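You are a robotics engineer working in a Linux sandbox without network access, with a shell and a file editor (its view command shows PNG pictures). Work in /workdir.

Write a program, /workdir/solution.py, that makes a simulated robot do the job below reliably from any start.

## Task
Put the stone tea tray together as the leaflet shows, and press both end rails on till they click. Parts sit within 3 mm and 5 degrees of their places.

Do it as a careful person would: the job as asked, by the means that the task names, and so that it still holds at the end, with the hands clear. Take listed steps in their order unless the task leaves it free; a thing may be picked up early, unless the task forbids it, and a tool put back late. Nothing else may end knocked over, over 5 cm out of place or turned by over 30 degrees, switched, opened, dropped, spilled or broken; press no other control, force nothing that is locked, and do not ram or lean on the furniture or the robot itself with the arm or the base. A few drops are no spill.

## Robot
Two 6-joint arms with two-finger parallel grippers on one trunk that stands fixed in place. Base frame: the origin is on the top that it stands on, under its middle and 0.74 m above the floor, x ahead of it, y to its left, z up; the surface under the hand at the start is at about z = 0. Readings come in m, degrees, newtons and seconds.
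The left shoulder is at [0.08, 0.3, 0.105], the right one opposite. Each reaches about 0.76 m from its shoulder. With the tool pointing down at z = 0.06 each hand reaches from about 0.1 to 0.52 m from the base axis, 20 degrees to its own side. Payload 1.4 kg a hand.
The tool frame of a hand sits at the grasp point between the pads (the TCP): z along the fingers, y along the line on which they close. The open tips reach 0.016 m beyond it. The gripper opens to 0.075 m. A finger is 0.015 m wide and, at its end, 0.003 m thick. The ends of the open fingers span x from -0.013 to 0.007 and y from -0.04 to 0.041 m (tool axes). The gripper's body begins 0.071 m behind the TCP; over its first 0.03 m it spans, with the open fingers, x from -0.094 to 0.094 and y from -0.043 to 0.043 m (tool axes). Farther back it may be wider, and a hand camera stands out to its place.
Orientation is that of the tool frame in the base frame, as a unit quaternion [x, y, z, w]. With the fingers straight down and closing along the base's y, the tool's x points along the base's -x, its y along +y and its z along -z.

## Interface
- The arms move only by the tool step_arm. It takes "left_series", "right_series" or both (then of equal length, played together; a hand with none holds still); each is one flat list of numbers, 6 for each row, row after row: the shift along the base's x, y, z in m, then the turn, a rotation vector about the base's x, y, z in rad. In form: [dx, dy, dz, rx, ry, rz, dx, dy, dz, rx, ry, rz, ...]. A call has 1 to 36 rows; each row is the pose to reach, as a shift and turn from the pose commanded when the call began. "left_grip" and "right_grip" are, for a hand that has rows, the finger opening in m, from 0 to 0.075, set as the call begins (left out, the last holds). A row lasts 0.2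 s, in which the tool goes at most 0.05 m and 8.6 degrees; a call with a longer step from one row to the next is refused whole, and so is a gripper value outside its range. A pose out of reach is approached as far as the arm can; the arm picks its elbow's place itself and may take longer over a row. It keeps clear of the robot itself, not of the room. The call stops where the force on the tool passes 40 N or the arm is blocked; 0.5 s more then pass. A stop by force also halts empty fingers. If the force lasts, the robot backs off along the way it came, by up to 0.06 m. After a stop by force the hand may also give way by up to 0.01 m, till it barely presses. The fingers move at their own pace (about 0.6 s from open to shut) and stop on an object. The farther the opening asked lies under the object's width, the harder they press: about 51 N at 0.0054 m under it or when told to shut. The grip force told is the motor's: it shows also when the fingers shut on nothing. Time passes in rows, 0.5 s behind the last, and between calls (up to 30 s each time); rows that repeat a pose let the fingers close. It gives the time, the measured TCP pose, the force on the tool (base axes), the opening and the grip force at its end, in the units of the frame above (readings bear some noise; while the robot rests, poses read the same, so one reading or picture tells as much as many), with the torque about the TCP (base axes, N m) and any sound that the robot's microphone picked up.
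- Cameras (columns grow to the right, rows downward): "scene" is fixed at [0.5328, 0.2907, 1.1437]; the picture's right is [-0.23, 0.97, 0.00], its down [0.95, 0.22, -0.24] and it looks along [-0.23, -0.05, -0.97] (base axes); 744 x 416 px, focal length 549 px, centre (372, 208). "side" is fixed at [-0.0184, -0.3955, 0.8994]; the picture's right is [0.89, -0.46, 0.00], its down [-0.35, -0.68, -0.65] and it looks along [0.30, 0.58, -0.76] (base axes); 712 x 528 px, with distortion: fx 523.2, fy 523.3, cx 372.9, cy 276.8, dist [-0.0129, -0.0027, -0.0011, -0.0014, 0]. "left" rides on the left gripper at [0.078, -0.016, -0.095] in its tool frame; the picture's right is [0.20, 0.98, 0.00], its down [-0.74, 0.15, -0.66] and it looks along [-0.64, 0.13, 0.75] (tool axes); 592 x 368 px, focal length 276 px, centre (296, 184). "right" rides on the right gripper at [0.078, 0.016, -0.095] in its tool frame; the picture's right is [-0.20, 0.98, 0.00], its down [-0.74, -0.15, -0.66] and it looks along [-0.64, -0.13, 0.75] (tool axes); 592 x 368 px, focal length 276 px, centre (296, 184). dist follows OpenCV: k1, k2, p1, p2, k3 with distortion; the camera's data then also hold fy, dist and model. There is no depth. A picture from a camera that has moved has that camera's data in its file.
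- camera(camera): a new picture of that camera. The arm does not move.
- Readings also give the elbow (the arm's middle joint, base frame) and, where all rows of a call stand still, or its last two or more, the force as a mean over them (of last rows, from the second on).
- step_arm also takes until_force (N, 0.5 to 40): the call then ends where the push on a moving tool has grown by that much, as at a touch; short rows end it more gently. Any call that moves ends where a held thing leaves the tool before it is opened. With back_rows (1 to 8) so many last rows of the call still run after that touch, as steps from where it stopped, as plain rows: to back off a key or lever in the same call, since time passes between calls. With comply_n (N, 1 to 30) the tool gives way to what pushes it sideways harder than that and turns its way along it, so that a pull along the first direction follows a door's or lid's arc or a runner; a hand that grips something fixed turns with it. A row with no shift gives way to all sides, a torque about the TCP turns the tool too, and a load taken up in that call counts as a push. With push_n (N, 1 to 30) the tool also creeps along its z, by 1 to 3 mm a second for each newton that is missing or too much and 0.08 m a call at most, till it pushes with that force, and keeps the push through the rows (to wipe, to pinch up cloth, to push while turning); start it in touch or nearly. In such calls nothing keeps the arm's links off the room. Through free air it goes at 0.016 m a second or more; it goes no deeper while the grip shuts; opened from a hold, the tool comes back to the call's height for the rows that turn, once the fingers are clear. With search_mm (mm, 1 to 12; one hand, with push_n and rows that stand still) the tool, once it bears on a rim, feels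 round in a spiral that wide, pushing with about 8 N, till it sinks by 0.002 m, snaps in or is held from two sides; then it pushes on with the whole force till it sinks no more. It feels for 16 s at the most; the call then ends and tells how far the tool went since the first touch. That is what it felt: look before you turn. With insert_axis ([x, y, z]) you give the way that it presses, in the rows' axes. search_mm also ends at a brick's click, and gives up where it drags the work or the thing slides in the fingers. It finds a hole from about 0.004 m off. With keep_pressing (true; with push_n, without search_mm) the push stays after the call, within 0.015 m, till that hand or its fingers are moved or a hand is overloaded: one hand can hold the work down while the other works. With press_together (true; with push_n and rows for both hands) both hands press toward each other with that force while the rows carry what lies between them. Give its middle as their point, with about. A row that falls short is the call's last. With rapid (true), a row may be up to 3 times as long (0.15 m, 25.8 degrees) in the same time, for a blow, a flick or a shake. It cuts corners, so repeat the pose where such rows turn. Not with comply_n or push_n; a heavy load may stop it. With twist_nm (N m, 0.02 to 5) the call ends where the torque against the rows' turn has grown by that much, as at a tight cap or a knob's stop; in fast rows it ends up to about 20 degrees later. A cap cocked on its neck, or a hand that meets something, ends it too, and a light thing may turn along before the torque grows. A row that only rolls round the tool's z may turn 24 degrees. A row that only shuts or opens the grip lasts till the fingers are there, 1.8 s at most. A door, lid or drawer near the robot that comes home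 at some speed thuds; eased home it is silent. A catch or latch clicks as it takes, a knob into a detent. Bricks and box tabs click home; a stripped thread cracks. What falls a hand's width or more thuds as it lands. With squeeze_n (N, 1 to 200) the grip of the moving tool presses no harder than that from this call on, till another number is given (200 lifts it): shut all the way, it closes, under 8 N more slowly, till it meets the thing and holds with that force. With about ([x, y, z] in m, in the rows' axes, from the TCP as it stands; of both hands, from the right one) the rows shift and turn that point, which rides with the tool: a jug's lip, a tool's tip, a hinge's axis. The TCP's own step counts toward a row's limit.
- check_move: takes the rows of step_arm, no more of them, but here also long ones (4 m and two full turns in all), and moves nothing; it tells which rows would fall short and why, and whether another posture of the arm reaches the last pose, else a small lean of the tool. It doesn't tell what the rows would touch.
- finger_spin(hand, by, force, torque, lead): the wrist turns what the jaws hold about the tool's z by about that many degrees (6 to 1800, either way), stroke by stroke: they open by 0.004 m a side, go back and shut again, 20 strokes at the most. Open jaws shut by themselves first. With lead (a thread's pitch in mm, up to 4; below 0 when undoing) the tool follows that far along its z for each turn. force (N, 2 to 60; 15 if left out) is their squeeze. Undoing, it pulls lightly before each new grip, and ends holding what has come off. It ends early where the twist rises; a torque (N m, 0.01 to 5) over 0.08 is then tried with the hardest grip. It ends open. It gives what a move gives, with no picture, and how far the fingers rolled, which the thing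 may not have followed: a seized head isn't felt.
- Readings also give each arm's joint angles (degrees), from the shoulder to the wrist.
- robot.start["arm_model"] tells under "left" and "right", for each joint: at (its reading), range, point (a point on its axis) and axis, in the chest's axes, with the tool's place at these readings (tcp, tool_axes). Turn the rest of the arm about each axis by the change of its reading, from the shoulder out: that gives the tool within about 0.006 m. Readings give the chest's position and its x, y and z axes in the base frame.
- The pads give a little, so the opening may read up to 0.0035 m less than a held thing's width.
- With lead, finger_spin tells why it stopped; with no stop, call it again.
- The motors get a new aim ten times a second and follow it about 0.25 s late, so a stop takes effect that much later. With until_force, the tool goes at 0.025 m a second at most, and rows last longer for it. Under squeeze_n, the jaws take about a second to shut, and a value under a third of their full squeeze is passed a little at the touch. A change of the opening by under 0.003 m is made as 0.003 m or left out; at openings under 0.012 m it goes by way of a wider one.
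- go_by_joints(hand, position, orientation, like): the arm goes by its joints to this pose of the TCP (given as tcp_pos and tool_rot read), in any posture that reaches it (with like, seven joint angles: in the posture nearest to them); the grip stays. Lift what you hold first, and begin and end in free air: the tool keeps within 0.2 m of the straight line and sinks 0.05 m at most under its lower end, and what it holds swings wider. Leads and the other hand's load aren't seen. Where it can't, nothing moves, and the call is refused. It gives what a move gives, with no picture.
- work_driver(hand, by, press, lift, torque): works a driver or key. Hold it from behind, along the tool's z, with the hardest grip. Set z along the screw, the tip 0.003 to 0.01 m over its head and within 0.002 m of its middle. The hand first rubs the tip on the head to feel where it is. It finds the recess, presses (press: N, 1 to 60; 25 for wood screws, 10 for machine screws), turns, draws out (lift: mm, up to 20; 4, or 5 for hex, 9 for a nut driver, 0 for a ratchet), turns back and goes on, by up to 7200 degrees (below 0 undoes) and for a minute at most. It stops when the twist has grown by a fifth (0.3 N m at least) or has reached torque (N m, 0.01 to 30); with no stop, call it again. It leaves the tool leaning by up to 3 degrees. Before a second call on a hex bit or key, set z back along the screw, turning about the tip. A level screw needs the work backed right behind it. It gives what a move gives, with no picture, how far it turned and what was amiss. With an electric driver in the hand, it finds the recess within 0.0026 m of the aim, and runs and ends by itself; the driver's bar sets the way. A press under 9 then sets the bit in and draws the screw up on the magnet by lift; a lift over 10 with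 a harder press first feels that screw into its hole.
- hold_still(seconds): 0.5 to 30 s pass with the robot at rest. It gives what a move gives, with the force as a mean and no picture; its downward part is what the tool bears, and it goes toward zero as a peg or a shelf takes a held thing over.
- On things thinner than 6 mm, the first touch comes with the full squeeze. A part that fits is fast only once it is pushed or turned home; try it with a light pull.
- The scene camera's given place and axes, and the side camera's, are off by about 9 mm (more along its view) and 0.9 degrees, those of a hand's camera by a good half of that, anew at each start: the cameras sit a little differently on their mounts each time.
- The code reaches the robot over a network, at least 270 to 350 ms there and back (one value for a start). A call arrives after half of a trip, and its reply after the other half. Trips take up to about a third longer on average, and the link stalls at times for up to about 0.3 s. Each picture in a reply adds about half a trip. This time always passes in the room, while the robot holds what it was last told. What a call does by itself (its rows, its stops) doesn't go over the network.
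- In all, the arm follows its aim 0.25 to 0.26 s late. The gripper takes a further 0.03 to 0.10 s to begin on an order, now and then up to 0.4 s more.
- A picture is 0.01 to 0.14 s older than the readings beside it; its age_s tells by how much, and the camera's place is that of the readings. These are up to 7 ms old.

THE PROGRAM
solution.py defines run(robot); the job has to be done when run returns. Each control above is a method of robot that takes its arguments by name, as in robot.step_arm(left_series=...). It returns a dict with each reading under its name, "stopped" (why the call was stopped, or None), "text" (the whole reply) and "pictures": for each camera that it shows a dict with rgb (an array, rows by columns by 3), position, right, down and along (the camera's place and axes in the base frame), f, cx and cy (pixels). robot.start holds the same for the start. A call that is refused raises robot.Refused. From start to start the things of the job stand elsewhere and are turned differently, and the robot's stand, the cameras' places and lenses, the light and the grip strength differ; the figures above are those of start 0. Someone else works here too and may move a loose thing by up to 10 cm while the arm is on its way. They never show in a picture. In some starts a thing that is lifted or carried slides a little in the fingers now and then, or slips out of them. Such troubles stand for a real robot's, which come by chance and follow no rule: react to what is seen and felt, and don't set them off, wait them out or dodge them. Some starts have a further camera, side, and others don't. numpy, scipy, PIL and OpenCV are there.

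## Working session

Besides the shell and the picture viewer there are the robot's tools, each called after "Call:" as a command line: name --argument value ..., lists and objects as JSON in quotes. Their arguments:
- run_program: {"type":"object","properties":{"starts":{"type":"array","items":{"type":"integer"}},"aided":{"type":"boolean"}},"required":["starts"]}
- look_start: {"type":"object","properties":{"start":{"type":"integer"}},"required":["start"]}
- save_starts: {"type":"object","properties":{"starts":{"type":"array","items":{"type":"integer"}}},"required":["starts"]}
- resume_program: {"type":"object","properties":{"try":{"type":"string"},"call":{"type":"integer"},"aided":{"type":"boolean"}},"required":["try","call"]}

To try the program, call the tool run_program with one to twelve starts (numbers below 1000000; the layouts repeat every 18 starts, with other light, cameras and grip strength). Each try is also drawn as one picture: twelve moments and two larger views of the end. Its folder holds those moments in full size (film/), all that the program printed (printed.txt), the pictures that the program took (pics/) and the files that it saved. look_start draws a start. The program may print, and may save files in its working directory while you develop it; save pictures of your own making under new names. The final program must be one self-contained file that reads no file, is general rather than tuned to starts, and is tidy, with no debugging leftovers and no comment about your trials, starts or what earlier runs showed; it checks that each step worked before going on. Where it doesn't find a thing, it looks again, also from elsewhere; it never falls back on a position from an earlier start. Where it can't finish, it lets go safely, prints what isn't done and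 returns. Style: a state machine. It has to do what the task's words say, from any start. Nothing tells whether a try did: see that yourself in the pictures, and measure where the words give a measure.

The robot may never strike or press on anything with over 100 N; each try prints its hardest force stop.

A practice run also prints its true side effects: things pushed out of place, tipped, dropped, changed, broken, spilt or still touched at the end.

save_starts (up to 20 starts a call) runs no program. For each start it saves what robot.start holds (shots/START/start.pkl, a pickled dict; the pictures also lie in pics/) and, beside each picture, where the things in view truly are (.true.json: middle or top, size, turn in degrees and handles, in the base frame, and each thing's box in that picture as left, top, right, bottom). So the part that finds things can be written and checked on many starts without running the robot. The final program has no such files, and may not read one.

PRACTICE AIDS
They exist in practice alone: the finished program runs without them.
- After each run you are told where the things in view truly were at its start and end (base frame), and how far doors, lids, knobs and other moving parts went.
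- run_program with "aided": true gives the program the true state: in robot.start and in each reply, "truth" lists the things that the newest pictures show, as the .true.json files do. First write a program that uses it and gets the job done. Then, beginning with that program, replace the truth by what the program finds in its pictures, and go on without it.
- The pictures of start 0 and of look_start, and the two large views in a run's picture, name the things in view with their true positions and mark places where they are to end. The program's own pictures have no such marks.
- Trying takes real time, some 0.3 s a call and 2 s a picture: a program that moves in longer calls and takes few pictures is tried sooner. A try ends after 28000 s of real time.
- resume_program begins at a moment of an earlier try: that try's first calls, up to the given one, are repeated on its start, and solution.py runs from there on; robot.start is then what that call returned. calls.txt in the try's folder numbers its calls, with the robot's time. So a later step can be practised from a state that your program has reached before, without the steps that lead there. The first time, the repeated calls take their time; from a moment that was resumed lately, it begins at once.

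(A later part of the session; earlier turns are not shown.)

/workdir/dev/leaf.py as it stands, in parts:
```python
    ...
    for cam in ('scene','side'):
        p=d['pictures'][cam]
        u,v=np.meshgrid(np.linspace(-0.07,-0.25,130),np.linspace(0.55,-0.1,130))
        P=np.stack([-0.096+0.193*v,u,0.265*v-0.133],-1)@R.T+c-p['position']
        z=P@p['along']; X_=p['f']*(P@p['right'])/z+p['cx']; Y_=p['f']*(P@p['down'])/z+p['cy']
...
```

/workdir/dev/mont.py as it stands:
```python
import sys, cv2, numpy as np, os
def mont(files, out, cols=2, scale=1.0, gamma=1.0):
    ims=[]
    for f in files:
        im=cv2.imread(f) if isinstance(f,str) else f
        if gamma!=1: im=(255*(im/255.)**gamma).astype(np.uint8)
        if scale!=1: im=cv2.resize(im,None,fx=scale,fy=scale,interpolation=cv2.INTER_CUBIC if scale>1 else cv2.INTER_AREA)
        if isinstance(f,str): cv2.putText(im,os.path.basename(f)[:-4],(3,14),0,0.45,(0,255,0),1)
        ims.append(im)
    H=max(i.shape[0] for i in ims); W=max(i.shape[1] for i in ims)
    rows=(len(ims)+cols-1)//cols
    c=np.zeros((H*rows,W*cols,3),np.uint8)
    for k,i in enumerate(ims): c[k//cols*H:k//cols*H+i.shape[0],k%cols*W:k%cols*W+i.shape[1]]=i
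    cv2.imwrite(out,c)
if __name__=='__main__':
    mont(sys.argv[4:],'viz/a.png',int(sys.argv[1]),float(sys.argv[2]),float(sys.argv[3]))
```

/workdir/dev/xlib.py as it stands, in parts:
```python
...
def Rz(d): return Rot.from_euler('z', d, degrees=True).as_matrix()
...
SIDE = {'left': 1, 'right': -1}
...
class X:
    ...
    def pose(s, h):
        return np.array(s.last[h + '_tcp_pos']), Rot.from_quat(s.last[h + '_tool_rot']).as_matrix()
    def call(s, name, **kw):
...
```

View /workdir/viz/a.png

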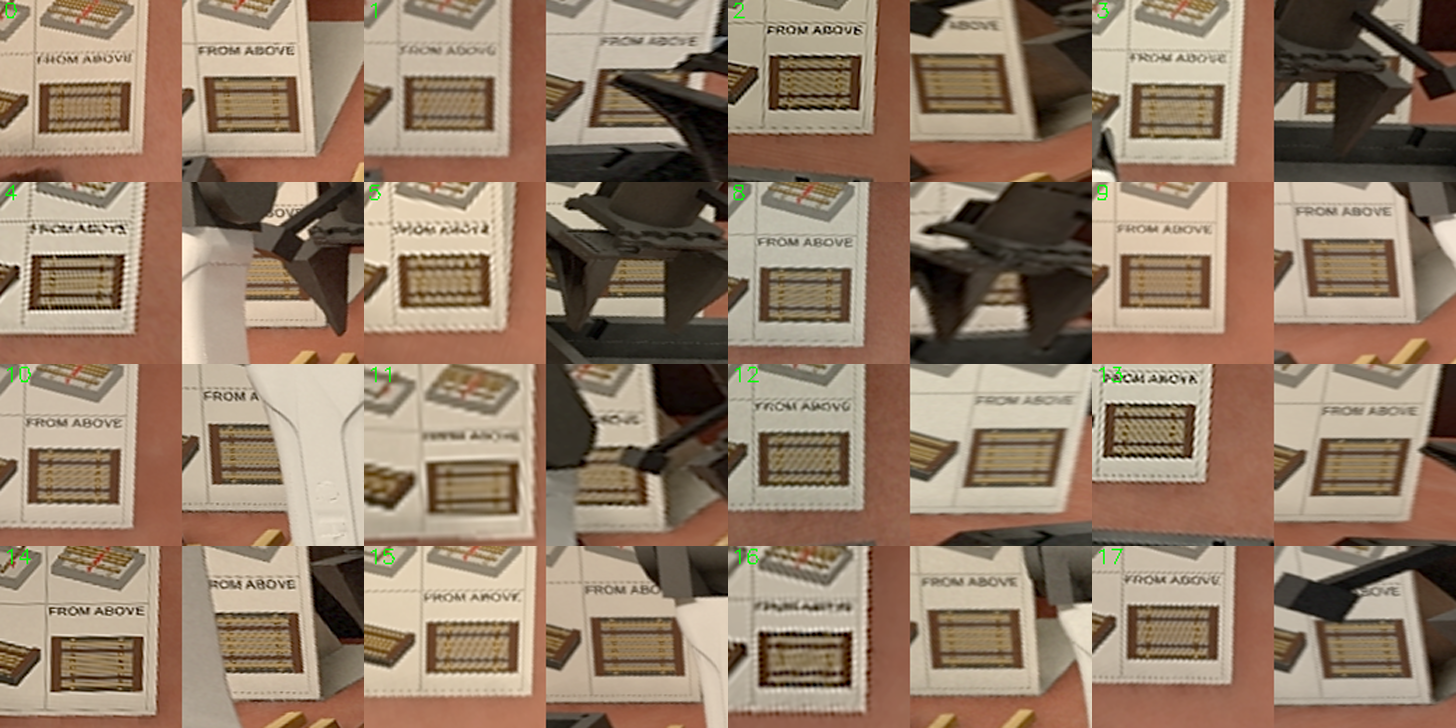

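Call:
run_program --starts '[10,14]' --aided true

```text
start 10: the program ran to its end; ended at 261 s after 110 calls; force stops 0; side effects: none; picture: runs/005_start10/film.png
truly, at the start (base frame, m): stone tea tray middle [0.414, 0.157, 0.027], turned 86.0 degrees; drip pan middle [0.377, 0.429, 0.01], turned 4.0 degrees; notched bearer middle [0.383, 0.577, 0.01], turned 92.0 degrees; notched bearer middle [0.436, 0.685, 0.01], turned -42.0 degrees; pale slat middle [0.392, -0.061, 0.007], turned -4.0 degrees; dark slat middle [0.356, -0.137, 0.007], turned -4.0 degrees; pale slat middle [0.362, -0.016, 0.007], turned 4.0 degrees; pale slat middle [0.502, -0.32, 0.007], turned -167.0 degrees; pale slat middle [0.386, -0.098, 0.007], turned 0.0 degrees; dark slat middle [0.399, -0.177, 0.007], turned 2.0 degrees; pale slat middle [0.348, -0.243, 0.007], turned -4.0 degrees; end rail middle [0.27, 0.202, 0.012], turned -179.0 degrees; end rail middle [0.166, 0.068, 0.015], turned -18.0 degrees; rail block middle [0.215, 0.295, 0.007], turned -90.0 degrees; tea tray leaflet middle [0.678, 0.113, 0.133], turned -94.0 degrees; rail block middle [0.166, 0.068, 0.007], turned -108.0 degrees
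truly, at the end (base frame, m): stone tea tray middle [0.465, 0.178, 0.027], turned 85.0 degrees; drip pan middle [0.377, 0.429, 0.01], turned 4.0 degrees; notched bearer middle [0.383, 0.577, 0.01], turned 92.0 degrees; notched bearer middle [0.436, 0.685, 0.01], turned -42.0 degrees; pale slat middle [0.392, -0.061, 0.007], turned -4.0 degrees; dark slat middle [0.356, -0.137, 0.007], turned -4.0 degrees; pale slat middle [0.362, -0.016, 0.007], turned 4.0 degrees; pale slat middle [0.502, -0.32, 0.007], turned -167.0 degrees; pale slat middle [0.386, -0.098, 0.007], turned 0.0 degrees; dark slat middle [0.399, -0.177, 0.007], turned 2.0 degrees; pale slat middle [0.348, -0.243, 0.007], turned -4.0 degrees; end rail middle [0.27, 0.202, 0.012], turned -179.0 degrees; end rail middle [0.166, 0.068, 0.015], turned -18.0 degrees; rail block middle [0.215, 0.295, 0.007], turned -90.0 degrees; green tea caddy middle [0.27, -0.67, 0.017], turned -90.0 degrees; rail block middle [0.166, 0.068, 0.007], turned -108.0 degrees
 [0.8, -0.9, 0.0] q [-13.  -6. 113.  54.  -5. -23.]  
77 left cmd [0.339 0.067 0.233] err mm [ 1.2  2.7 -0.6] dq [ 0.31 -0.1   0.1  -0.03  0.4  -0.53] F [-0.2, -0.2, -1.6] q [-27.   3.  83.  74. -14.  95.]  
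79 left cmd [0.25  0.153 0.137] err mm [ 1.5 -1.8  0.1] dq [ 0.24  0.44 -0.55  0.03 -0.32  0.43] F [0.6, -0.4, 0.1] q [-45.   2. 101.  78.  17.  25.]  
81 left cmd [0.359 0.183 0.143] err mm [-1.6  0.4  0.9] dq [-0.17 -0.72  0.71 -0.36  0.23  0.11] F [0.0, -0.7, -0.6] q [-27.  17.  81.  80.   3. -34.]  
83 left cmd [0.364 0.233 0.126] err mm [ 0.4 -0.6 -0.5] dq [-0.39  0.4  -0.34  0.16  0.6   0.47] F [1.0, -0.5, 0.1] q [-11.   5.  98.  68. -15. -62.]  
85 left cmd [0.385 0.113 0.094] err mm [-0.4  0.8  1.2] dq [ 0.26 -0.5   0.41 -0.21 -0.48 -0.25] F [-1.8, 1.5, -0.9] q [-35.  35.  67.  80.   6. -21.]  
87 left cmd [0.383 0.048 0.104] err mm [ 0.3 -0.2 -3.2] dq [ 0.1   0.84 -0.56  0.41 -0.24 -0.37] F [0.8, -0.1, 0.3] q [-35.  24.  80.  69.   8.  90.]  
89 left cmd [0.33  0.257 0.175] err mm [ 1.  -1.4  0.8] dq [-0.25  0.41 -0.52  0.18  0.12  0.43] F [0.9, -0.8, 0.9] q [-20. -13. 106.  67.   4. -63.]  
91 left cmd [0.335 0.211 0.117] err mm [0.8 1.6 4.2] dq [ 0.31 -0.51 -0.38  0.3   0.07 -0.07] F [0.7, 0.0, 0.1] q [-26. -10. 117.  54.   1. -63.]  
93 left cmd [0.4   0.146 0.137] err mm [-1.9  1.4  0.5] dq [ 0.18 -0.44  0.3   0.09 -0.43  0.51] F [-1.0, 0.8, -1.1] q [-38.  19.  84.  73.  17. -73.]  
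96 left cmd [0.378 0.125 0.107] err mm [ 1.4 -1.2  1.4] dq [-0.15 -0.04 -0.28 -0.22  0.16 -0.41] F [1.1, -0.9, -0.3] q [-24.  19.  86.  78.   3. 111.]  
99 left cmd [0.341 0.337 0.137] err mm [-0.  -0.4  0.5] dq [-0.23  0.18 -0.29  0.26  0.24  0.39] F [0.9, -0.6, -0.1] q [   4.  -14.  116.   63.   -8. -106.]  
101 left cmd [0.361 0.066 0.092] err mm [-0.6  1.5  1.6] dq [ 0.31 -0.68  0.64 -0.35 -0.41 -0.38] F [0.4, 0.2, -0.2] q [-38.  28.  76.  81.  14.  97.]  
103 left cmd [0.358 0.24  0.101] err mm [ 0.7 -0.2 -1. ] dq [-0.35  0.6  -0.56  0.35  0.61  0.24] F [1.1, 0.2, 0.5] q [ -2.   9. 101.  65. -27. -44.]  
105 left cmd [0.383 0.18  0.121] err mm [-0.8  1.4 -0.2] dq [ 0.28 -0.21  0.19 -0.02 -0.34  0.35] F [-0.6, 0.6, 0.9] q [-34.  12.  95.  70.  14. -84.]  
107 left cmd [0.345 0.052 0.153] err mm [-1.1  2.3 -5.9] dq [ 0.11  0.64  0.26  0.38  0.11 -0.31] F [1.3, 0.4, -0.4] q [-40.   8.  90.  64.  12.  85.]  
109 left cmd [0.368 0.258 0.106] err mm [ 0.5 -1.1  1.8] dq [-0.3  -0.33 -0.05 -0.16  0.19  0.26] F [-1.1, 0.2, -0.2] q [ -4.  13.  93.  78. -21. -83.]

start 14: the program ran to its end; ended at 272 s after 112 calls; force stops 0; side effects: none; picture: runs/005_start14/film.png
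truly, at the start (base frame, m): stone tea tray middle [0.363, 0.148, 0.027], turned 177.0 degrees; drip pan middle [0.369, 0.374, 0.01], turned 2.0 degrees; notched bearer middle [0.369, 0.507, 0.01], turned 85.0 degrees; notched bearer middle [0.308, 0.614, 0.01], turned -45.0 degrees; pale slat middle [0.357, -0.11, 0.007], turned 1.0 degrees; dark slat middle [0.394, -0.195, 0.007], turned 5.0 degrees; pale slat middle [0.377, -0.021, 0.007], turned -3.0 degrees; pale slat middle [0.399, -0.384, 0.007], turned 173.0 degrees; pale slat middle [0.336, -0.148, 0.007], turned 0.0 degrees; dark slat middle [0.406, -0.24, 0.007], turned 0.0 degrees; pale slat middle [0.359, -0.285, 0.007], turned -3.0 degrees; end rail middle [0.163, 0.284, 0.015], turned -13.0 degrees; end rail middle [0.131, -0.033, 0.015], turned 15.0 degrees; rail block middle [0.163, 0.284, 0.007], turned -103.0 degrees; tea tray leaflet middle [0.643, 0.105, 0.133], turned -94.0 degrees; rail block middle [0.131, -0.033, 0.007], turned -75.0 degrees
truly, at the end (base frame, m): stone tea tray middle [0.363, 0.148, 0.027], turned 177.0 degrees; drip pan middle [0.369, 0.374, 0.01], turned 2.0 degrees; notched bearer middle [0.369, 0.507, 0.01], turned 85.0 degrees; notched bearer middle [0.308, 0.614, 0.01], turned -45.0 degrees; pale slat middle [0.357, -0.11, 0.007], turned 1.0 degrees; dark slat middle [0.394, -0.195, 0.007], turned 5.0 degrees; pale slat middle [0.377, -0.021, 0.007], turned -3.0 degrees; pale slat middle [0.399, -0.384, 0.007], turned 173.0 degrees; pale slat middle [0.336, -0.148, 0.007], turned 0.0 degrees; dark slat middle [0.406, -0.24, 0.007], turned 0.0 degrees; pale slat middle [0.359, -0.285, 0.007], turned -3.0 degrees; end rail middle [0.163, 0.284, 0.015], turned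 -13.0 degrees; end rail middle [0.131, -0.033, 0.015], turned 15.0 degrees; rail block middle [0.163, 0.284, 0.007], turned -103.0 degrees; green tea caddy middle [0.22, -0.72, 0.017], turned -90.0 degrees; yellow tea caddy middle [0.32, -0.72, 0.017], turned -90.0 degrees
 1.7, -1.1] q [-31.  18.  79.  72. -10. 114.]  
81 left cmd [0.191 0.186 0.105] err mm [-0.5 -1.7  1.6] dq [-0.    0.62 -0.77  0.5  -0.43  0.25] F [-0.1, -0.3, 0.5] q [-57. -32. 133.  61.  23.  24.]  
83 left cmd [0.353 0.208 0.109] err mm [-1.4  0.8  0.3] dq [-0.24 -0.64  0.61 -0.34  0.55  0.29] F [-0.9, -0.4, -0.6] q [-17.   2. 106.  65. -15. -80.]  
85 left cmd [0.23  0.068 0.171] err mm [ 0.7 -0.1 -3.7] dq [ 0.34  0.57  0.25 -0.21 -0.41 -0.26] F [-0.3, 1.1, -0.1] q [-50.   0.  93.  82.   9.  88.]  
87 left cmd [0.359 0.048 0.143] err mm [-2.7  2.1  0.5] dq [-0.09 -0.46  0.37  0.31  0.28 -0.54] F [-1.6, 0.3, -1.3] q [-37.  14.  85.  71.   6. 108.]  
89 left cmd [0.286 0.23  0.113] err mm [-0.1 -0.1  0.9] dq [-0.39  0.35 -0.49  0.51  0.57  0.28] F [-0.4, -0.5, 1.1] q [-18. -17. 121.  56.  -3. -18.]  
91 left cmd [0.288 0.058 0.233] err mm [ 0.2  1.3 -1.1] dq [ 0.11 -0.23  0.41 -0.25  0.22 -0.24] F [-0.8, 0.3, -1.5] q [-33.  -6.  92.  73. -12. 102.]  
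93 left cmd [0.199 0.144 0.137] err mm [ 0.7 -1.8  1.5] dq [ 0.28  0.12 -0.58  0.12 -0.46  0.23] F [0.6, 0.4, -0.4] q [-55.  -3. 105.  81.  17.  35.]  
95 left cmd [0.308 0.174 0.143] err mm [-2.9  1.2  0.2] dq [-0.5  -0.57  0.69  0.03  0.71  0.35] F [-1.1, 0.3, -0.8] q [-33.   8.  92.  78.   3. -28.]  
97 left cmd [0.313 0.224 0.126] err mm [ 0.9 -0.2 -0.5] dq [-0.38  0.49 -0.35  0.06  0.7   0.62] F [0.7, -0.2, 0.7] q [-15.  -6. 109.  67. -15. -58.]  
99 left cmd [0.334 0.104 0.094] err mm [-1.2  0.9  0.7] dq [ 0.08 -1.01  1.15 -0.79 -0.27 -0.34] F [-0.7, 1.9, 0.0] q [-40.  26.  80.  76.   6. -16.]  
101 left cmd [0.332 0.039 0.104] err mm [ 0.6 -0.1 -2.7] dq [ 0.16  0.67 -0.31  0.16 -0.25 -0.29] F [1.2, -0.6, 0.6] q [-41.  16.  90.  68.   9.  96.]  
103 left cmd [0.279 0.248 0.175] err mm [ 2.3 -1.2  1.6] dq [-0.15  0.43 -0.55 -0.1   0.24  0.22] F [1.1, -0.5, 1.9] q [-28. -22. 113.  71.   7. -56.]  
105 left cmd [0.329 0.161 0.097] err mm [0.7 2.  0.4] dq [ 0.04 -0.77  0.84 -0.75  0.59 -0.22] F [-0.8, -0.4, -0.5] q [-31.  22.  86.  82.  -6. -53.]  
107 left cmd [0.284 0.202 0.117] err mm [ 0.5 -0.5 -0. ] dq [ 0.21  0.6  -0.55  0.32 -0.28  0.43] F [1.2, -0.7, 1.2] q [-35. -19. 124.  56.   4. -55.]  
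109 left cmd [0.349 0.137 0.137] err mm [-1.8  0.7 -0.9] dq [ 0.11 -0.83  1.   -0.76 -0.5   0.24] F [-0.6, 0.5, -0.5] q [-45.  12.  92.  73.  18. -66.]  
111 left cmd [0.29  0.328 0.137] err mm [ 1.2 -0.4  0.3] dq [-0.49  0.48 -0.36  0.08  0.51  0.27] F [0.7, -0.4, 0.3] q [   2.  -26.  123.   67.   -8. -104.]
```

```bash
cd /workdir && python3 dev/mont.py 3 0.9 0.7 $(ls runs/005_start14/pics/*left.png | tail -n +2 | head -8) $(ls runs/005_start14/pics/*right.png | tail -n +2 | head -4); python3 -c "
import pickle
s,l=pickle.load(open('runs/005_start10/log.pkl','rb'))
prev=None
for i,e in enumerate(l):
    t=[t['centre'] for t in e[2].get('truth',[]) if 'stone' in t['name']]
    if t and t!=prev: print(i,e[0],t,e[4]['time'],e[4]['left_tcp_pos'],e[4]['right_tcp_pos']); prev=t
print(sum(e[3] for e in l))
"
```

```text
0 step_arm [[0.414, 0.157, 0.027]] 3.8 [0.1522, 0.5487, 0.1835] [0.3971, -0.2951, 0.1206]
2 step_arm [[0.465, 0.178, 0.027]] 8.8 [0.1519, 0.5487, 0.1835] [0.3668, 0.0527, 0.1202]
253.79673171043396
```

View /workdir/viz/a.png

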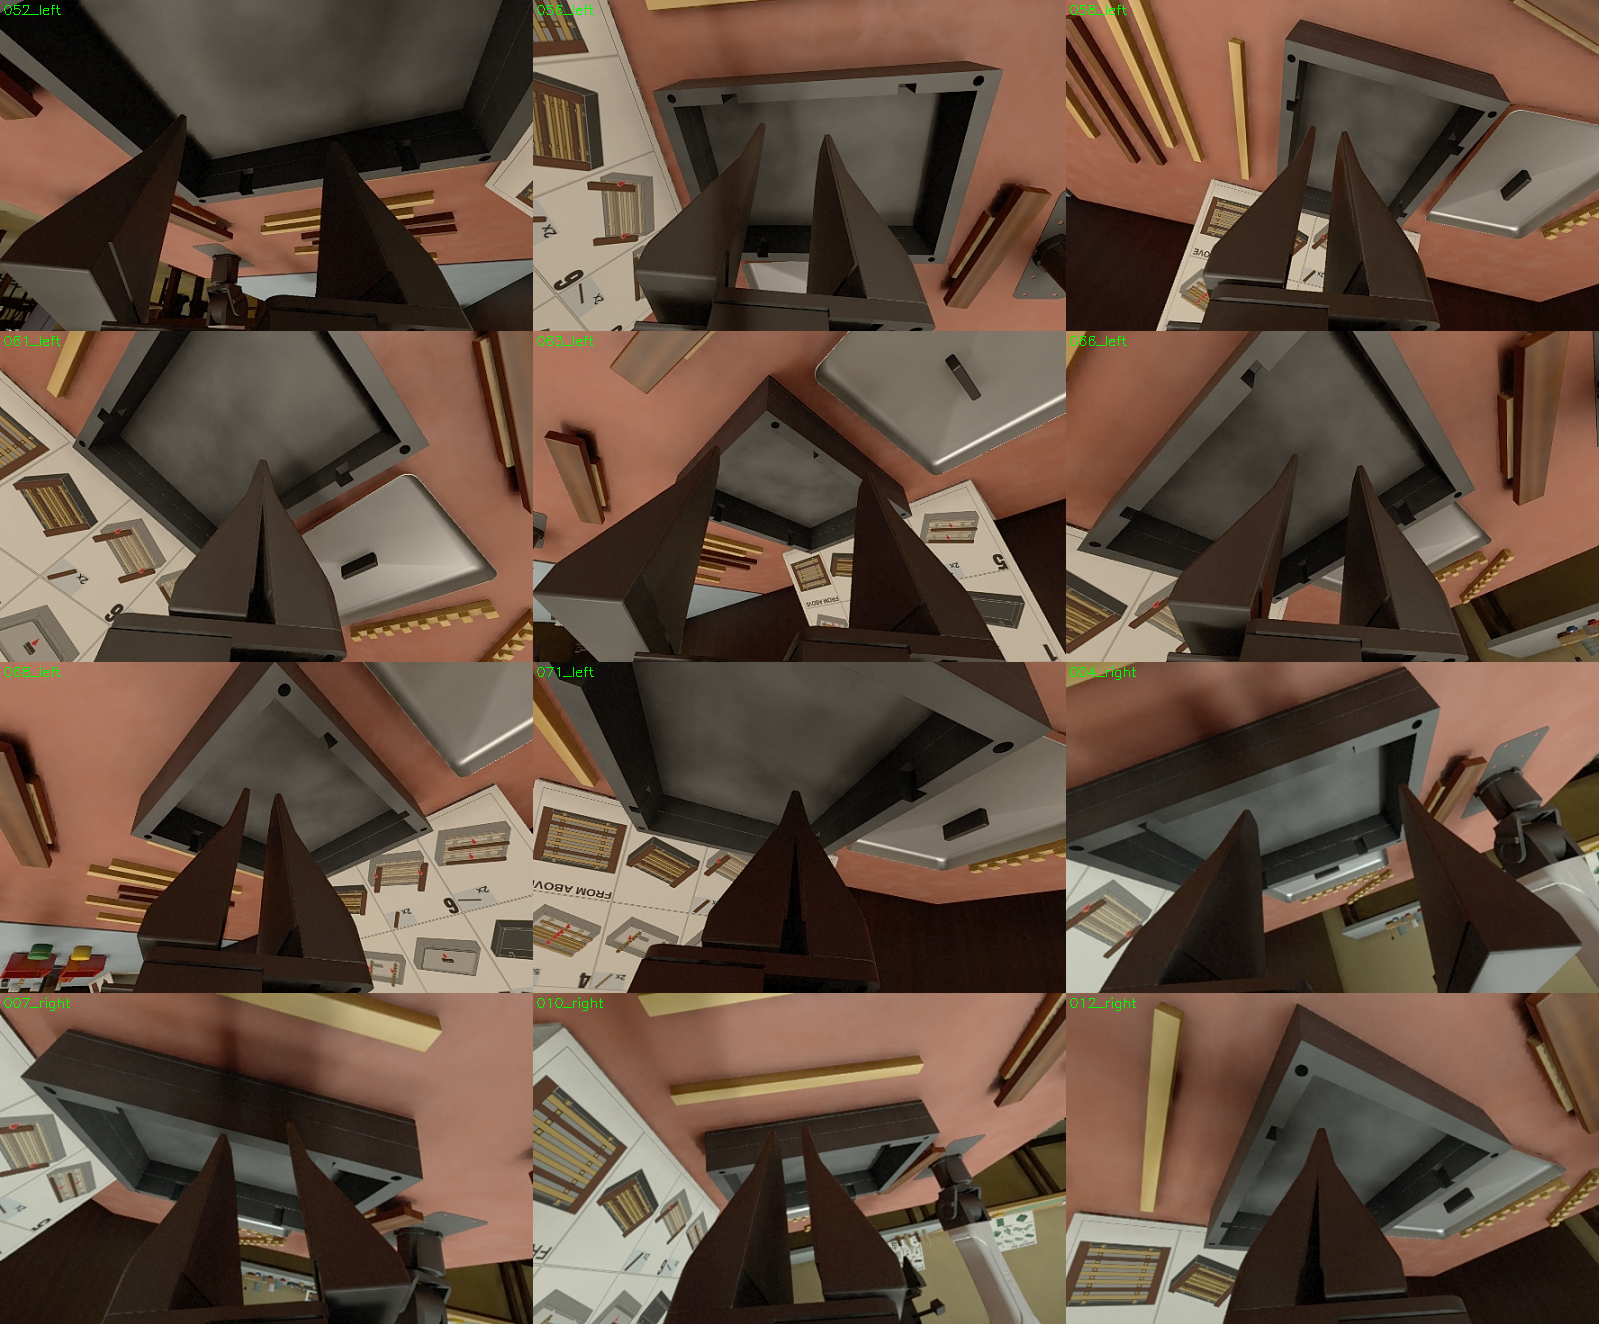

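```bash
cd /workdir && cat > dev/vis0.py <<'EOF'
import numpy as np, cv2, pickle, sys
from scipy.spatial.transform import Rotation as Rot
from scipy.ndimage import maximum_filter1d, gaussian_filter1d
sys.path.insert(0,'/workdir/dev')
from xlib import *
from mont import mont
def pose(p=(0,0,0),R=np.eye(3)):
    T=np.eye(4); T[:3,:3]=R; T[:3,3]=p; return T
def inv(T): return pose(-T[:3,:3].T@T[:3,3],T[:3,:3].T)
def exp(d): return pose(d[:3],Rot.from_rotvec(d[3:]).as_matrix())
def log(T): return np.r_[T[:3,3],Rot.from_matrix(T[:3,:3]).as_rotvec()]
def app(T,P): return P@T[:3,:3].T+T[:3,3]
def skew(v): return np.array([[0,-v[2],v[1]],[v[2],0,-v[0]],[-v[1],v[0],0]])
def adj(T):
    A=np.zeros((6,6)); R=T[:3,:3]; A[:3,:3]=A[3:,3:]=R; A[:3,3:]=skew(T[:3,3])@R; return A
def campose(p):
    R=np.array([p['right'],p['down'],p['along']]).T; U,_,V=np.linalg.svd(R); return pose(p['position'],U@V)
class View:
    def __init__(s,p,mask=None):
        s.rgb=p['rgb']; s.im=cv2.GaussianBlur(p['rgb'].astype('f4'),(0,0),0.6); s.f=p['f']; s.c=np.array([p['cx'],p['cy']])-0.5
        s.T=campose(p); s.mask=np.zeros(s.rgb.shape[:2],bool) if mask is None else mask
    def proj(s,Pc): return s.f*Pc[...,:2]/np.maximum(Pc[...,2:],1e-3)+s.c
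    def free(s,uv,m=3):
        h,w=s.mask.shape; ok=(uv[...,0]>m)&(uv[...,0]<w-1-m)&(uv[...,1]>m)&(uv[...,1]<h-1-m)
        i=np.clip(uv,0,[w-1,h-1]).round().astype(int)
        return ok&~s.mask[i[...,1],i[...,0]]
def hidden(eye,P,boxes,eps=2e-4):
    lo,hi=boxes[:,0]+eps,boxes[:,1]-eps
    d=(P-eye)[:,None]; d=np.where(abs(d)<1e-9,1e-9,d)
    a,b=(lo-eye)/d,(hi-eye)/d
    t0,t1=np.minimum(a,b).max(-1),np.maximum(a,b).min(-1)
    return ((t0<t1)&(t0<1)&(t1>0)).any(1)
def samples(segs,step):
    P,D,I=[],[],[]
    for k,(a,b) in enumerate(segs):
        a,b=np.array(a,float),np.array(b,float); L=np.linalg.norm(b-a); n=max(1,int(round(L/step)))
        P.append(a+(b-a)*((np.arange(n)+.5)/n)[:,None]); D.append(np.tile((b-a)/L,(n,1))); I+= [k]*n
    return np.vstack(P),np.vstack(D),np.array(I)
def loop(pts): return list(zip(pts,pts[1:]+pts[:1]))
def rect(x,y,z,cx=0,cy=0): return loop([(cx+x,cy+y,z),(cx-x,cy+y,z),(cx-x,cy-y,z),(cx+x,cy-y,z)])
def geom(v,T,P,D):
    Pc=app(T,P); uv=v.proj(Pc); t=v.proj(Pc+1e-4*D@T[:3,:3].T)-uv; t/=np.linalg.norm(t,axis=1)[:,None]+1e-12
    n=np.c_[-t[:,1],t[:,0]]; z=np.maximum(Pc[:,2],1e-3)
    g=(v.f/z)[:,None]*np.c_[n,-(n*Pc[:,:2]).sum(1)/z]@T[:3,:3]
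    return uv,n,np.c_[g,np.cross(P,g)]
def profiles(v,uv,n,L):
    o=np.arange(-L-1,L+1.01,0.5); t=np.c_[n[:,1],-n[:,0]]
    G=uv[:,None]+o[None,:,None]*n[:,None]
    I=sum(cv2.remap(v.im,(G+k*t[:,None]).astype('f4'),None,cv2.INTER_LINEAR,borderMode=cv2.BORDER_REPLICATE) for k in (-2,-1,0,1,2))/5
    g=np.linalg.norm((I[:,3:-1]-I[:,1:-3])/np.sqrt((I[:,3:-1]+I[:,1:-3]).mean(-1,keepdims=True)/200+0.25),axis=-1)
    return o[2:-2],g*v.free(G[:,2:-2],1)
def fit(v,T0,P,D,boxes,C,seed=0,I=None,search=True):
    rng=np.random.default_rng(seed); T=T0.copy(); Ci=np.linalg.inv(C)
    def vis(T):
        uv=v.proj(app(T,P)); return v.free(uv)&(app(T,P)[:,2]>0.03)&~hidden(inv(T)[:3,3],P,boxes)
    Lc=np.linalg.cholesky(C)
    for rnd in range(2 if search else 0):
        k=vis(T); uv,n,J=geom(v,T,P[k],D[k])
        if k.sum()<10: return None
        L=int(np.clip(2.5*np.sqrt(np.percentile(((J@Lc)**2).sum(1),90)),4,45)); o,g=profiles(v,uv,n,L)
        S=g**2/(g**2+8**2); S=S-gaussian_filter1d(S,16,axis=1)
        d0=log(inv(T0)@T); cand=rng.normal(size=(4000,6))@Lc.T*(1 if rnd==0 else .4); cand[0]=0
        sc=L/8
        for it in range(6):
            Sb=gaussian_filter1d(S,max(1,sc*2),axis=1)
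            idx=np.clip(((cand@J.T+L)*2).round().astype(int),0,len(o)-1)
            s=Sb[np.arange(len(J)),idx].sum(1)*max(1,sc)**.7-0.5*(((cand+d0)@Ci)*(cand+d0)).sum(1)
            top=cand[np.argsort(-s)[:30]]
            W=np.linalg.cholesky(np.linalg.inv(Ci*2+J.T@J/len(J)/sc**2*6))
            cand=np.vstack([top,np.repeat(top,50,0)+rng.normal(size=(1500,6))@W.T]); sc=max(sc*.6,.5)
        T=T@exp(top[0])
    for sig in (3,2,1.5,1,1,.7,.7):
        k=vis(T); uv,n,J=geom(v,T,P[k],D[k]); o,g=profiles(v,uv,n,6)
        if k.sum()<10: return None
        pk=np.zeros_like(g,bool); pk[:,1:-1]=(g[:,1:-1]>g[:,:-2])&(g[:,1:-1]>=g[:,2:])&(g[:,:-2]>0)&(g[:,2:]>0)
        s=pk*g**2/(g**2+8**2)/(1+(o/sig/1.5)**2); j=np.clip(s.argmax(1),1,len(o)-2); r=np.arange(len(j))
        a,b,c=g[r,j-1],g[r,j],g[r,j+1]; d=o[j]+.25*np.clip((a-c)/(a-2*b+c-1e-6),-1,1)
        w0=pk[r,j]*b**2/(b**2+8**2); dl=np.zeros(6); d0=log(inv(T0)@T)
        for _ in range(3):
            e=d-J@dl; w=w0/(1+(e/sig)**2)**2
            H=(J.T*w)@J/0.7**2; dl=np.linalg.solve(H+Ci,(J.T*w)@d/0.7**2-Ci@d0)
        T=T@exp(dl)
    return dict(T=T,H=H,q=w.mean(),n=len(w),k=np.flatnonzero(k),e=e,w=w,w0=w0,uv=uv,nrm=n,hit=uv+n*d[:,None],J=J)
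def draw(v,r,scale=1,gamma=.7):
    im=(255*(v.rgb[...,::-1]/255.)**gamma).astype('u1'); im=cv2.resize(im,None,fx=scale,fy=scale,interpolation=cv2.INTER_CUBIC)
    for rr in (r if isinstance(r,list) else [r]):
      if rr is not None:
        for p,w in zip(rr['uv'],rr['w']): cv2.circle(im,tuple(((p+.5)*scale-.5).round().astype(int).tolist()),1,(0,255,0) if w>.3 else (0,0,255),-1)
    return im
def load(run):
    s,l=pickle.load(open(f'/workdir/runs/{run}/log.pkl','rb')); out=[]
    for i,e in enumerate(l):
        for c,p in e[2]['pictures'].items(): out.append(dict(i=i,cam=c,pic=p,st=e[4],truth=e[2].get('truth'),prev=l[max(0,i-3)][4]))
    return s,l,out
EOF
cat > dev/masks.py <<'EOF'
from vis0 import *
ims=[]
for run in ('005_start14',):
  s,l,P=load(run)
  for h in ('left','right'):
    for g in (0.075,0.0):
        A=np.array([p['pic']['rgb'] for p in P if p['cam']==h and abs(p['st'][h+'_finger_gap']-g)<0.004]).astype('f4')
        print(h,g,len(A),[p['st'][h+'_finger_gap'] for p in P if p['cam']==h][:4])
        m=A.mean(0); im=(255*(m[...,::-1]/255)**.6).astype('u1')
        im=cv2.resize(im[100:],None,fx=2,fy=2,interpolation=cv2.INTER_CUBIC)
        for u in range(0,592,50): cv2.line(im,(2*u,0),(2*u,8),(0,255,0)); cv2.putText(im,str(u),(2*u,20),0,.4,(0,255,0))
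        for u in range(100,368,50): cv2.line(im,(0,2*u-200),(8,2*u-200),(0,255,0)); cv2.putText(im,str(u),(10,2*u-195),0,.4,(0,255,0))
        if h=='left': ims.append(im)
mont(ims,'/workdir/viz/a.png',1)
p=[p for p in P if p['cam']=='left'][0]
for h in ('left','right'):
    p=[p for p in P if p['cam']==h][0]
    print(inv(pose(p['st'][h+'_tcp_pos'],Rot.from_quat(p['st'][h+'_tool_rot']).as_matrix()))@campose(p['pic']))
    M=[inv(pose(p['st'][h+'_tcp_pos'],Rot.from_quat(p['st'][h+'_tool_rot']).as_matrix()))@campose(p['pic']) for p in P if p['cam']==h]
    print(np.mean(M,0).round(5), np.std(M,0).round(5)[:3].ravel())
EOF
cd dev && python3 masks.py
```

```text
left 0.075 9 [0.0749, 0.0304, 0.0133, 0.0]
left 0.0 9 [0.0749, 0.0304, 0.0133, 0.0]
right 0.075 4 [0.0749, 0.03, 0.0133, 0.0]
right 0.0 4 [0.0749, 0.03, 0.0133, 0.0]
[[ 0.2045 -0.7389 -0.6421  0.0772]
 [ 0.9789  0.1544  0.1341 -0.0163]
 [ 0.     -0.6559  0.7548 -0.0945]
 [ 0.      0.      0.      1.    ]]
[[ 0.2039 -0.7382 -0.643   0.0778]
 [ 0.979   0.1539  0.1337 -0.0162]
 [ 0.0002 -0.6568  0.7541 -0.0945]
 [ 0.      0.      0.      1.    ]] [0.0009 0.0006 0.0007 0.0003 0.0002 0.0007 0.0011 0.0002 0.0009 0.0006 0.0006 0.0001]
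[[-0.2033 -0.7394 -0.6418  0.0779]
 [ 0.9791 -0.1538 -0.1329  0.0161]
 [-0.0004 -0.6555  0.7552 -0.0953]
 [ 0.      0.      0.      1.    ]]
[[-0.2022 -0.7389 -0.6428  0.0779]
 [ 0.9793 -0.1527 -0.1325  0.016 ]
 [-0.0003 -0.6563  0.7545 -0.0952]
 [ 0.      0.      0.      1.    ]] [0.0008 0.0006 0.0008 0.0002 0.0002 0.0007 0.0009 0.0002 0.0009 0.0007 0.0006 0.0002]
```

View /workdir/viz/a.png

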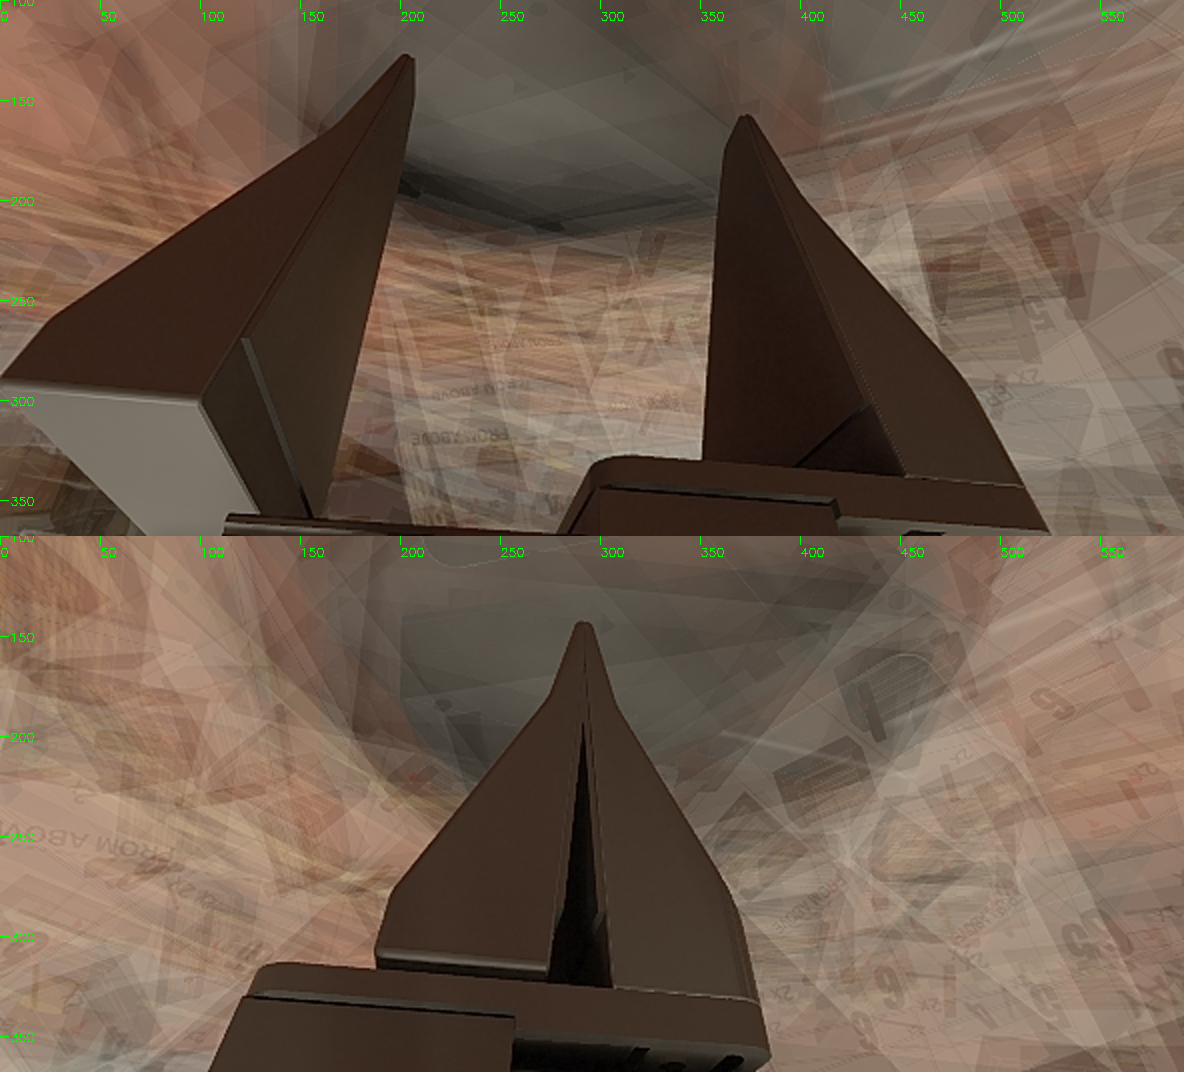

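```bash
cd /workdir/dev && cat >> vis0.py <<'EOF'
def mount(h):
    s=SIDE[h]; a=np.array([-0.6429,0.1331*s,0.7543]); a/=np.linalg.norm(a); r=np.array([a[1],-a[0],0]); r/=np.linalg.norm(r)
    return pose([0.078,-0.016*s,-0.095],np.c_[r,np.cross(a,r),a])
EOF
cat > tri.py <<'EOF'
from vis0 import *
M=mount('left')
def ray(u): return M[:3,:3]@np.array([(u[0]-295.5)/276,(u[1]-183.5)/276,1])
for n,s,a,b in [('tip',-1,(203,127),(289,143)),('knee',-1,(167,163),(275,180)),('outer',-1,(24,260),(197,275)),('bo',-1,(0,290),(187,307)),('bi',-1,(100,300),(273,315)),('tip',1,(373,157),(293,143)),('knee',1,(402,200),(308,185)),('outer',1,(483,288),(367,280)),('bo',1,(512,343),(378,333)),('bi',1,(452,337),(306,325)),('rack',1,(300,329),(133,314))]:
    ra,rb=ray(a),ray(b); t=np.linalg.lstsq(np.c_[ra,-rb],np.array([0,s*.0375,0]),rcond=None)[0]
    print(n,s,(M[:3,3]+rb*t[1])*1000, (ra*t[0]-rb*t[1])*1000)
for s,us in ((-1,[(207,130),(207,152),(157,355)]),(1,[(362,175),(351,330)])):
  for u in us:
    r=ray(u); t=(s*.0375-M[1,3]+0.000)/r[1]; print(s,u,(M[:3,3]+r*t)*1000)
EOF
python3 tri.py
```

```text
tip -1 [11.6379 -5.2205  9.6755] [  0.3183 -37.4962   0.2014]
knee -1 [ 13.2928 -10.1709 -18.9161] [  0.0307 -37.5      0.0261]
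outer -1 [ 13.7891 -27.0801 -59.1105] [ -0.3406 -37.4871  -0.6054]
bo -1 [ 12.6291 -27.3861 -66.4133] [  0.0056 -37.5      0.0128]
bi -1 [ 12.97    -7.8898 -66.6118] [ -0.0492 -37.4996  -0.1129]
tip 1 [12.6318 -3.5941  8.6726] [ 0.027 37.5    0.017]
knee 1 [ 12.8802   2.2045 -18.3417] [-0.0876 37.4996 -0.0743]
outer 1 [ 11.1383  18.6858 -53.6563] [ 0.7479 37.4428  1.2575]
bo 1 [ 11.8312  18.2591 -68.1472] [ 0.1323 37.4966  0.3303]
bi 1 [ 13.0974  -0.0762 -68.2606] [ 0.0584 37.4994  0.1422]
rack 1 [ 10.715  -38.4668 -68.1302] [-0.0612 37.4993 -0.1539]
-1 (207, 130) [ 20.3299 -37.5     -4.9748]
-1 (207, 152) [ 10.4038 -37.5     -5.1149]
-1 (157, 355) [-20.2922 -37.5    -66.7157]
1 (362, 175) [-5.8934 37.5    18.7343]
1 (351, 330) [-51.3582  37.5    -42.1984]
```

```bash
cd /workdir/dev && cat >> vis0.py <<'EOF'
FINGER=np.array([[7,0,16],[7,3,16],[-10,0,16],[-10,3,16],[7.5,6.3,-11.5],[7.5,23,-50],[7.5,23,-62],[7.5,2,-62],[-45,2,-62],[-45,23,-62]])/1000
def hand_mask(h,gap,M=None,margin=14):
    M=mount(h) if M is None else M; m=np.zeros((368,592),'u1'); Mi=inv(M)
    for s in (1,-1):
        Pc=app(Mi,(FINGER+[0,gap/2,0])*[1,s,1]); uv=276*Pc[:,:2]/Pc[:,2:]+[295.5,183.5]
        cv2.fillConvexPoly(m,cv2.convexHull(uv.round().astype(np.int32)),1)
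    Pc=app(Mi,np.array([[.006,gap/2-.038,-.06],[.006,gap/2+.025,-.06],[.006,gap/2+.025,-.09],[.006,gap/2-.04,-.09]])); uv=276*Pc[:,:2]/Pc[:,2:]+[295.5,183.5]
    cv2.fillConvexPoly(m,cv2.convexHull(uv.round().astype(np.int32)),1); m[350:,60:530]=1
    return cv2.dilate(m,cv2.getStructuringElement(cv2.MORPH_ELLIPSE,(2*margin+1,)*2))>0
def tray_model(X=.135,Y=.102,Z=.054,x=.12,y=.087,hx=.126,hy=.093,hr=.0035,zf=0.01,px=.075,pw=.0065,pd=.0095,pz=.013,full=True):
    S=rect(X,Y,Z)+rect(X,Y,0)+[((a*X,b*Y,0),(a*X,b*Y,Z)) for a in (1,-1) for b in (1,-1)]
    B=[[[-X,-Y,0],[X,Y,zf]]]+[[[-X,-Y,0],[-x,Y,Z]],[[x,-Y,0],[X,Y,Z]]]
    for b in (1,-1):
        S+=[((b*x,-y,Z),(b*x,y,Z))]
        for x0,x1 in ((-x,-px-pw),(-px+pw,px-pw),(px+pw,x)):
            S+=[((x0,b*y,Z),(x1,b*y,Z))]
        B+=[np.sort([[-X,b*y,0],[X,b*Y,Z]],0)]
    P,D,I=samples(S,.005)
    return P,D,I,np.array(B)
EOF
cat > fit1.py <<'EOF'
from vis0 import *
import sys
run=sys.argv[1]
s,l,PP=load(run)
t=[t for t in PP[-1]['truth'] if 'stone' in t['name']][0]
W=pose([*t['centre'][:2],0],Rz(t['yaw']))
P,D,I,B=tray_model()
ims=[];out=[]
for p in PP:
    h=p['cam']
    if h=='scene': continue
    v=View(p['pic'],hand_mask(h,p['st'][h+'_finger_gap']))
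    T0=inv(v.T)@W; A=adj(inv(T0)); C=A@np.diag([.008]*3+[.05]*3)**2@A.T
    r=fit(v,T0,P,D,B,C)
    if r is None: continue
    d=log(T0@inv(r['T']))
    Tc=W@inv(r['T'])
    print(p['i'],h,round(r['q'],2),r['n'],((Tc[:3,3]-v.T[:3,3])*1000).round(1),np.degrees(Rot.from_matrix(Tc[:3,:3]@v.T[:3,:3].T).as_rotvec()).round(1))
    ims.append(draw(v,r)); out.append((p,r))
pickle.dump((W,out),open(f'/workdir/viz/fit_{run}.pkl','wb'))
mont(ims[14:23],'/workdir/viz/a.png',3,.9)
EOF
time python3 fit1.py 005_start14
```

```text
3 right 0.5 290 [-7.6 -0.3  3.9] [-3.9  1.  -3.3]
5 right 0.54 272 [-4.2 -1.9 -9.7] [-2.5  1.9 -2.2]
7 right 0.58 208 [-6.6  3.8 -2. ] [-2.3  2.6 -1.7]
9 right 0.56 362 [ 7.3  6.1 -5.5] [-3.3  1.9 -2.2]
11 right 0.57 283 [ 5.5  3.6 -1. ] [-3.2  2.6 -1.6]
13 right 0.43 238 [11.   6.3 -5.2] [-3.1  2.3 -2.7]
15 right 0.69 210 [-14.6  -9.7  -1.3] [-2.5  2.3 -2.3]
17 right 0.51 258 [ -1.2   0.  -21.2] [-2.6 -1.  -2.8]
19 right 0.5 184 [ -9.3  -3.2 -12.6] [-3.1 -0.3 -2.8]
21 right 0.72 193 [-1.5  2.6 -7.2] [-1.7  2.5 -1.7]
23 right 0.66 244 [-2.4 -1.4  5.1] [-2.4  3.1 -1.9]
25 right 0.59 224 [-13.5  -3.7  -8.2] [-1.8  1.5 -2.3]
27 right 0.71 249 [ 2.4  3.1 -1.7] [-3.2  1.9 -2.2]
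29 right 0.68 250 [ 0.2 -2.2 -0.7] [-2.6  2.6 -1.7]
31 right 0.57 185 [ 6.7  5.1 -3.6] [-2.   2.4 -2. ]
33 right 0.61 277 [ 7.2 -4.8 -4.3] [-3.1  0.9 -2.7]
39 left 0.64 131 [ 2.9  0.1 -7.6] [ 0.4  1.6 -1. ]
42 left 0.69 309 [ 7.5  6.7 -0.6] [ 1.6  2.8 -2.1]
44 left 0.75 251 [0.6 6.3 9.3] [ 2.3  1.6 -2. ]
46 left 0.55 197 [ 4.2 10.2 -5.4] [ 0.7  2.4 -2.2]
48 left 0.72 253 [11.7  2.6  2.1] [ 0.9  2.5 -2.2]
50 left 0.58 274 [ 5.9 15.4 -3.3] [ 1.5  2.6 -1.7]
52 left 0.63 342 [13.3  5.2  0.4] [ 2.4  2.4 -2.2]
54 left 0.52 210 [ 7.6 19.  -4.3] [ 1.9  2.6 -2.2]
56 left 0.63 168 [11.7  2.9 -4.1] [ 2.3  1.6 -1.8]
58 left 0.58 292 [11.1  3.3  2.3] [ 0.   2.3 -1.9]
60 left 0.55 243 [ 0.7 13.  -8.7] [ 1.7  2.6 -1.9]
62 left 0.65 334 [13.9  2.7  0.9] [ 1.   2.7 -2.2]
64 left 0.5 289 [ 4.9 -3.2 -1.8] [ 0.7  1.3 -1.2]
67 left 0.52 190 [  4.3   7.8 -13.1] [ 0.6  4.1 -1.7]
69 left 0.74 263 [ 6.3  4.7 11.6] [ 2.4  1.8 -1.8]
71 left 0.55 166 [ 8.5  3.2 -1.3] [ 3.6  2.1 -2. ]
73 left 0.57 371 [12.   4.1  0.2] [ 0.1  2.6 -2.1]
75 left 0.6 254 [ 8.7 10.2  1.1] [ 1.3  3.2 -1.9]
77 left 0.61 265 [15.3  2.6 -0.2] [ 1.9  2.4 -1.8]
79 left 0.63 314 [  7.6  11.2 -13.3] [ 1.2  4.  -1.6]
81 left 0.63 235 [ 8.9 11.3  4. ] [ 4.1  2.1 -1.2]
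83 left 0.53 260 [ 9.1 -3.7 -3.9] [ 0.8  2.1 -2. ]
85 left 0.64 353 [ 4.4 18.2 -6.2] [ 2.4  2.5 -1.9]
87 left 0.58 348 [ 7.7 13.3 -9.7] [ 1.5  4.7 -1.7]
89 left 0.59 276 [11.8  6.8 -0.3] [ 1.5  2.6 -2.2]
91 left 0.65 292 [  6.   12.1 -11.2] [ 1.7  2.9 -1.9]
93 left 0.67 243 [ 3.7  8.7 10.3] [ 2.4  1.5 -1.9]
95 left 0.56 219 [14.3  4.8 -1.8] [ 1.5  2.3 -2.2]
97 left 0.51 283 [16.8  0.1  1.3] [ 1.4  3.3 -2.6]
99 left 0.59 133 [14.8  6.4 -2.1] [ 1.6  2.1 -1.9]
101 left 0.55 301 [ 7.1 15.5 -6.1] [ 1.7  3.7 -1.4]
103 left 0.62 348 [14.8 -0.4 -0.1] [ 2.2  2.8 -2.4]
105 left 0.61 136 [13.2 -0.7 -3.2] [ 1.5  2.2 -1.8]
107 left 0.58 283 [12.9  1.8 -2.6] [ 2.1  2.3 -2. ]
109 left 0.44 163 [12.5  2.3 -6.6] [ 1.7  2.3 -1.9]
111 left 0.52 272 [11.7 -5.1 -8.6] [-0.1  2.1 -2.4]
real	0m4.794s
user	0m9.106s
sys	0m0.254s
```

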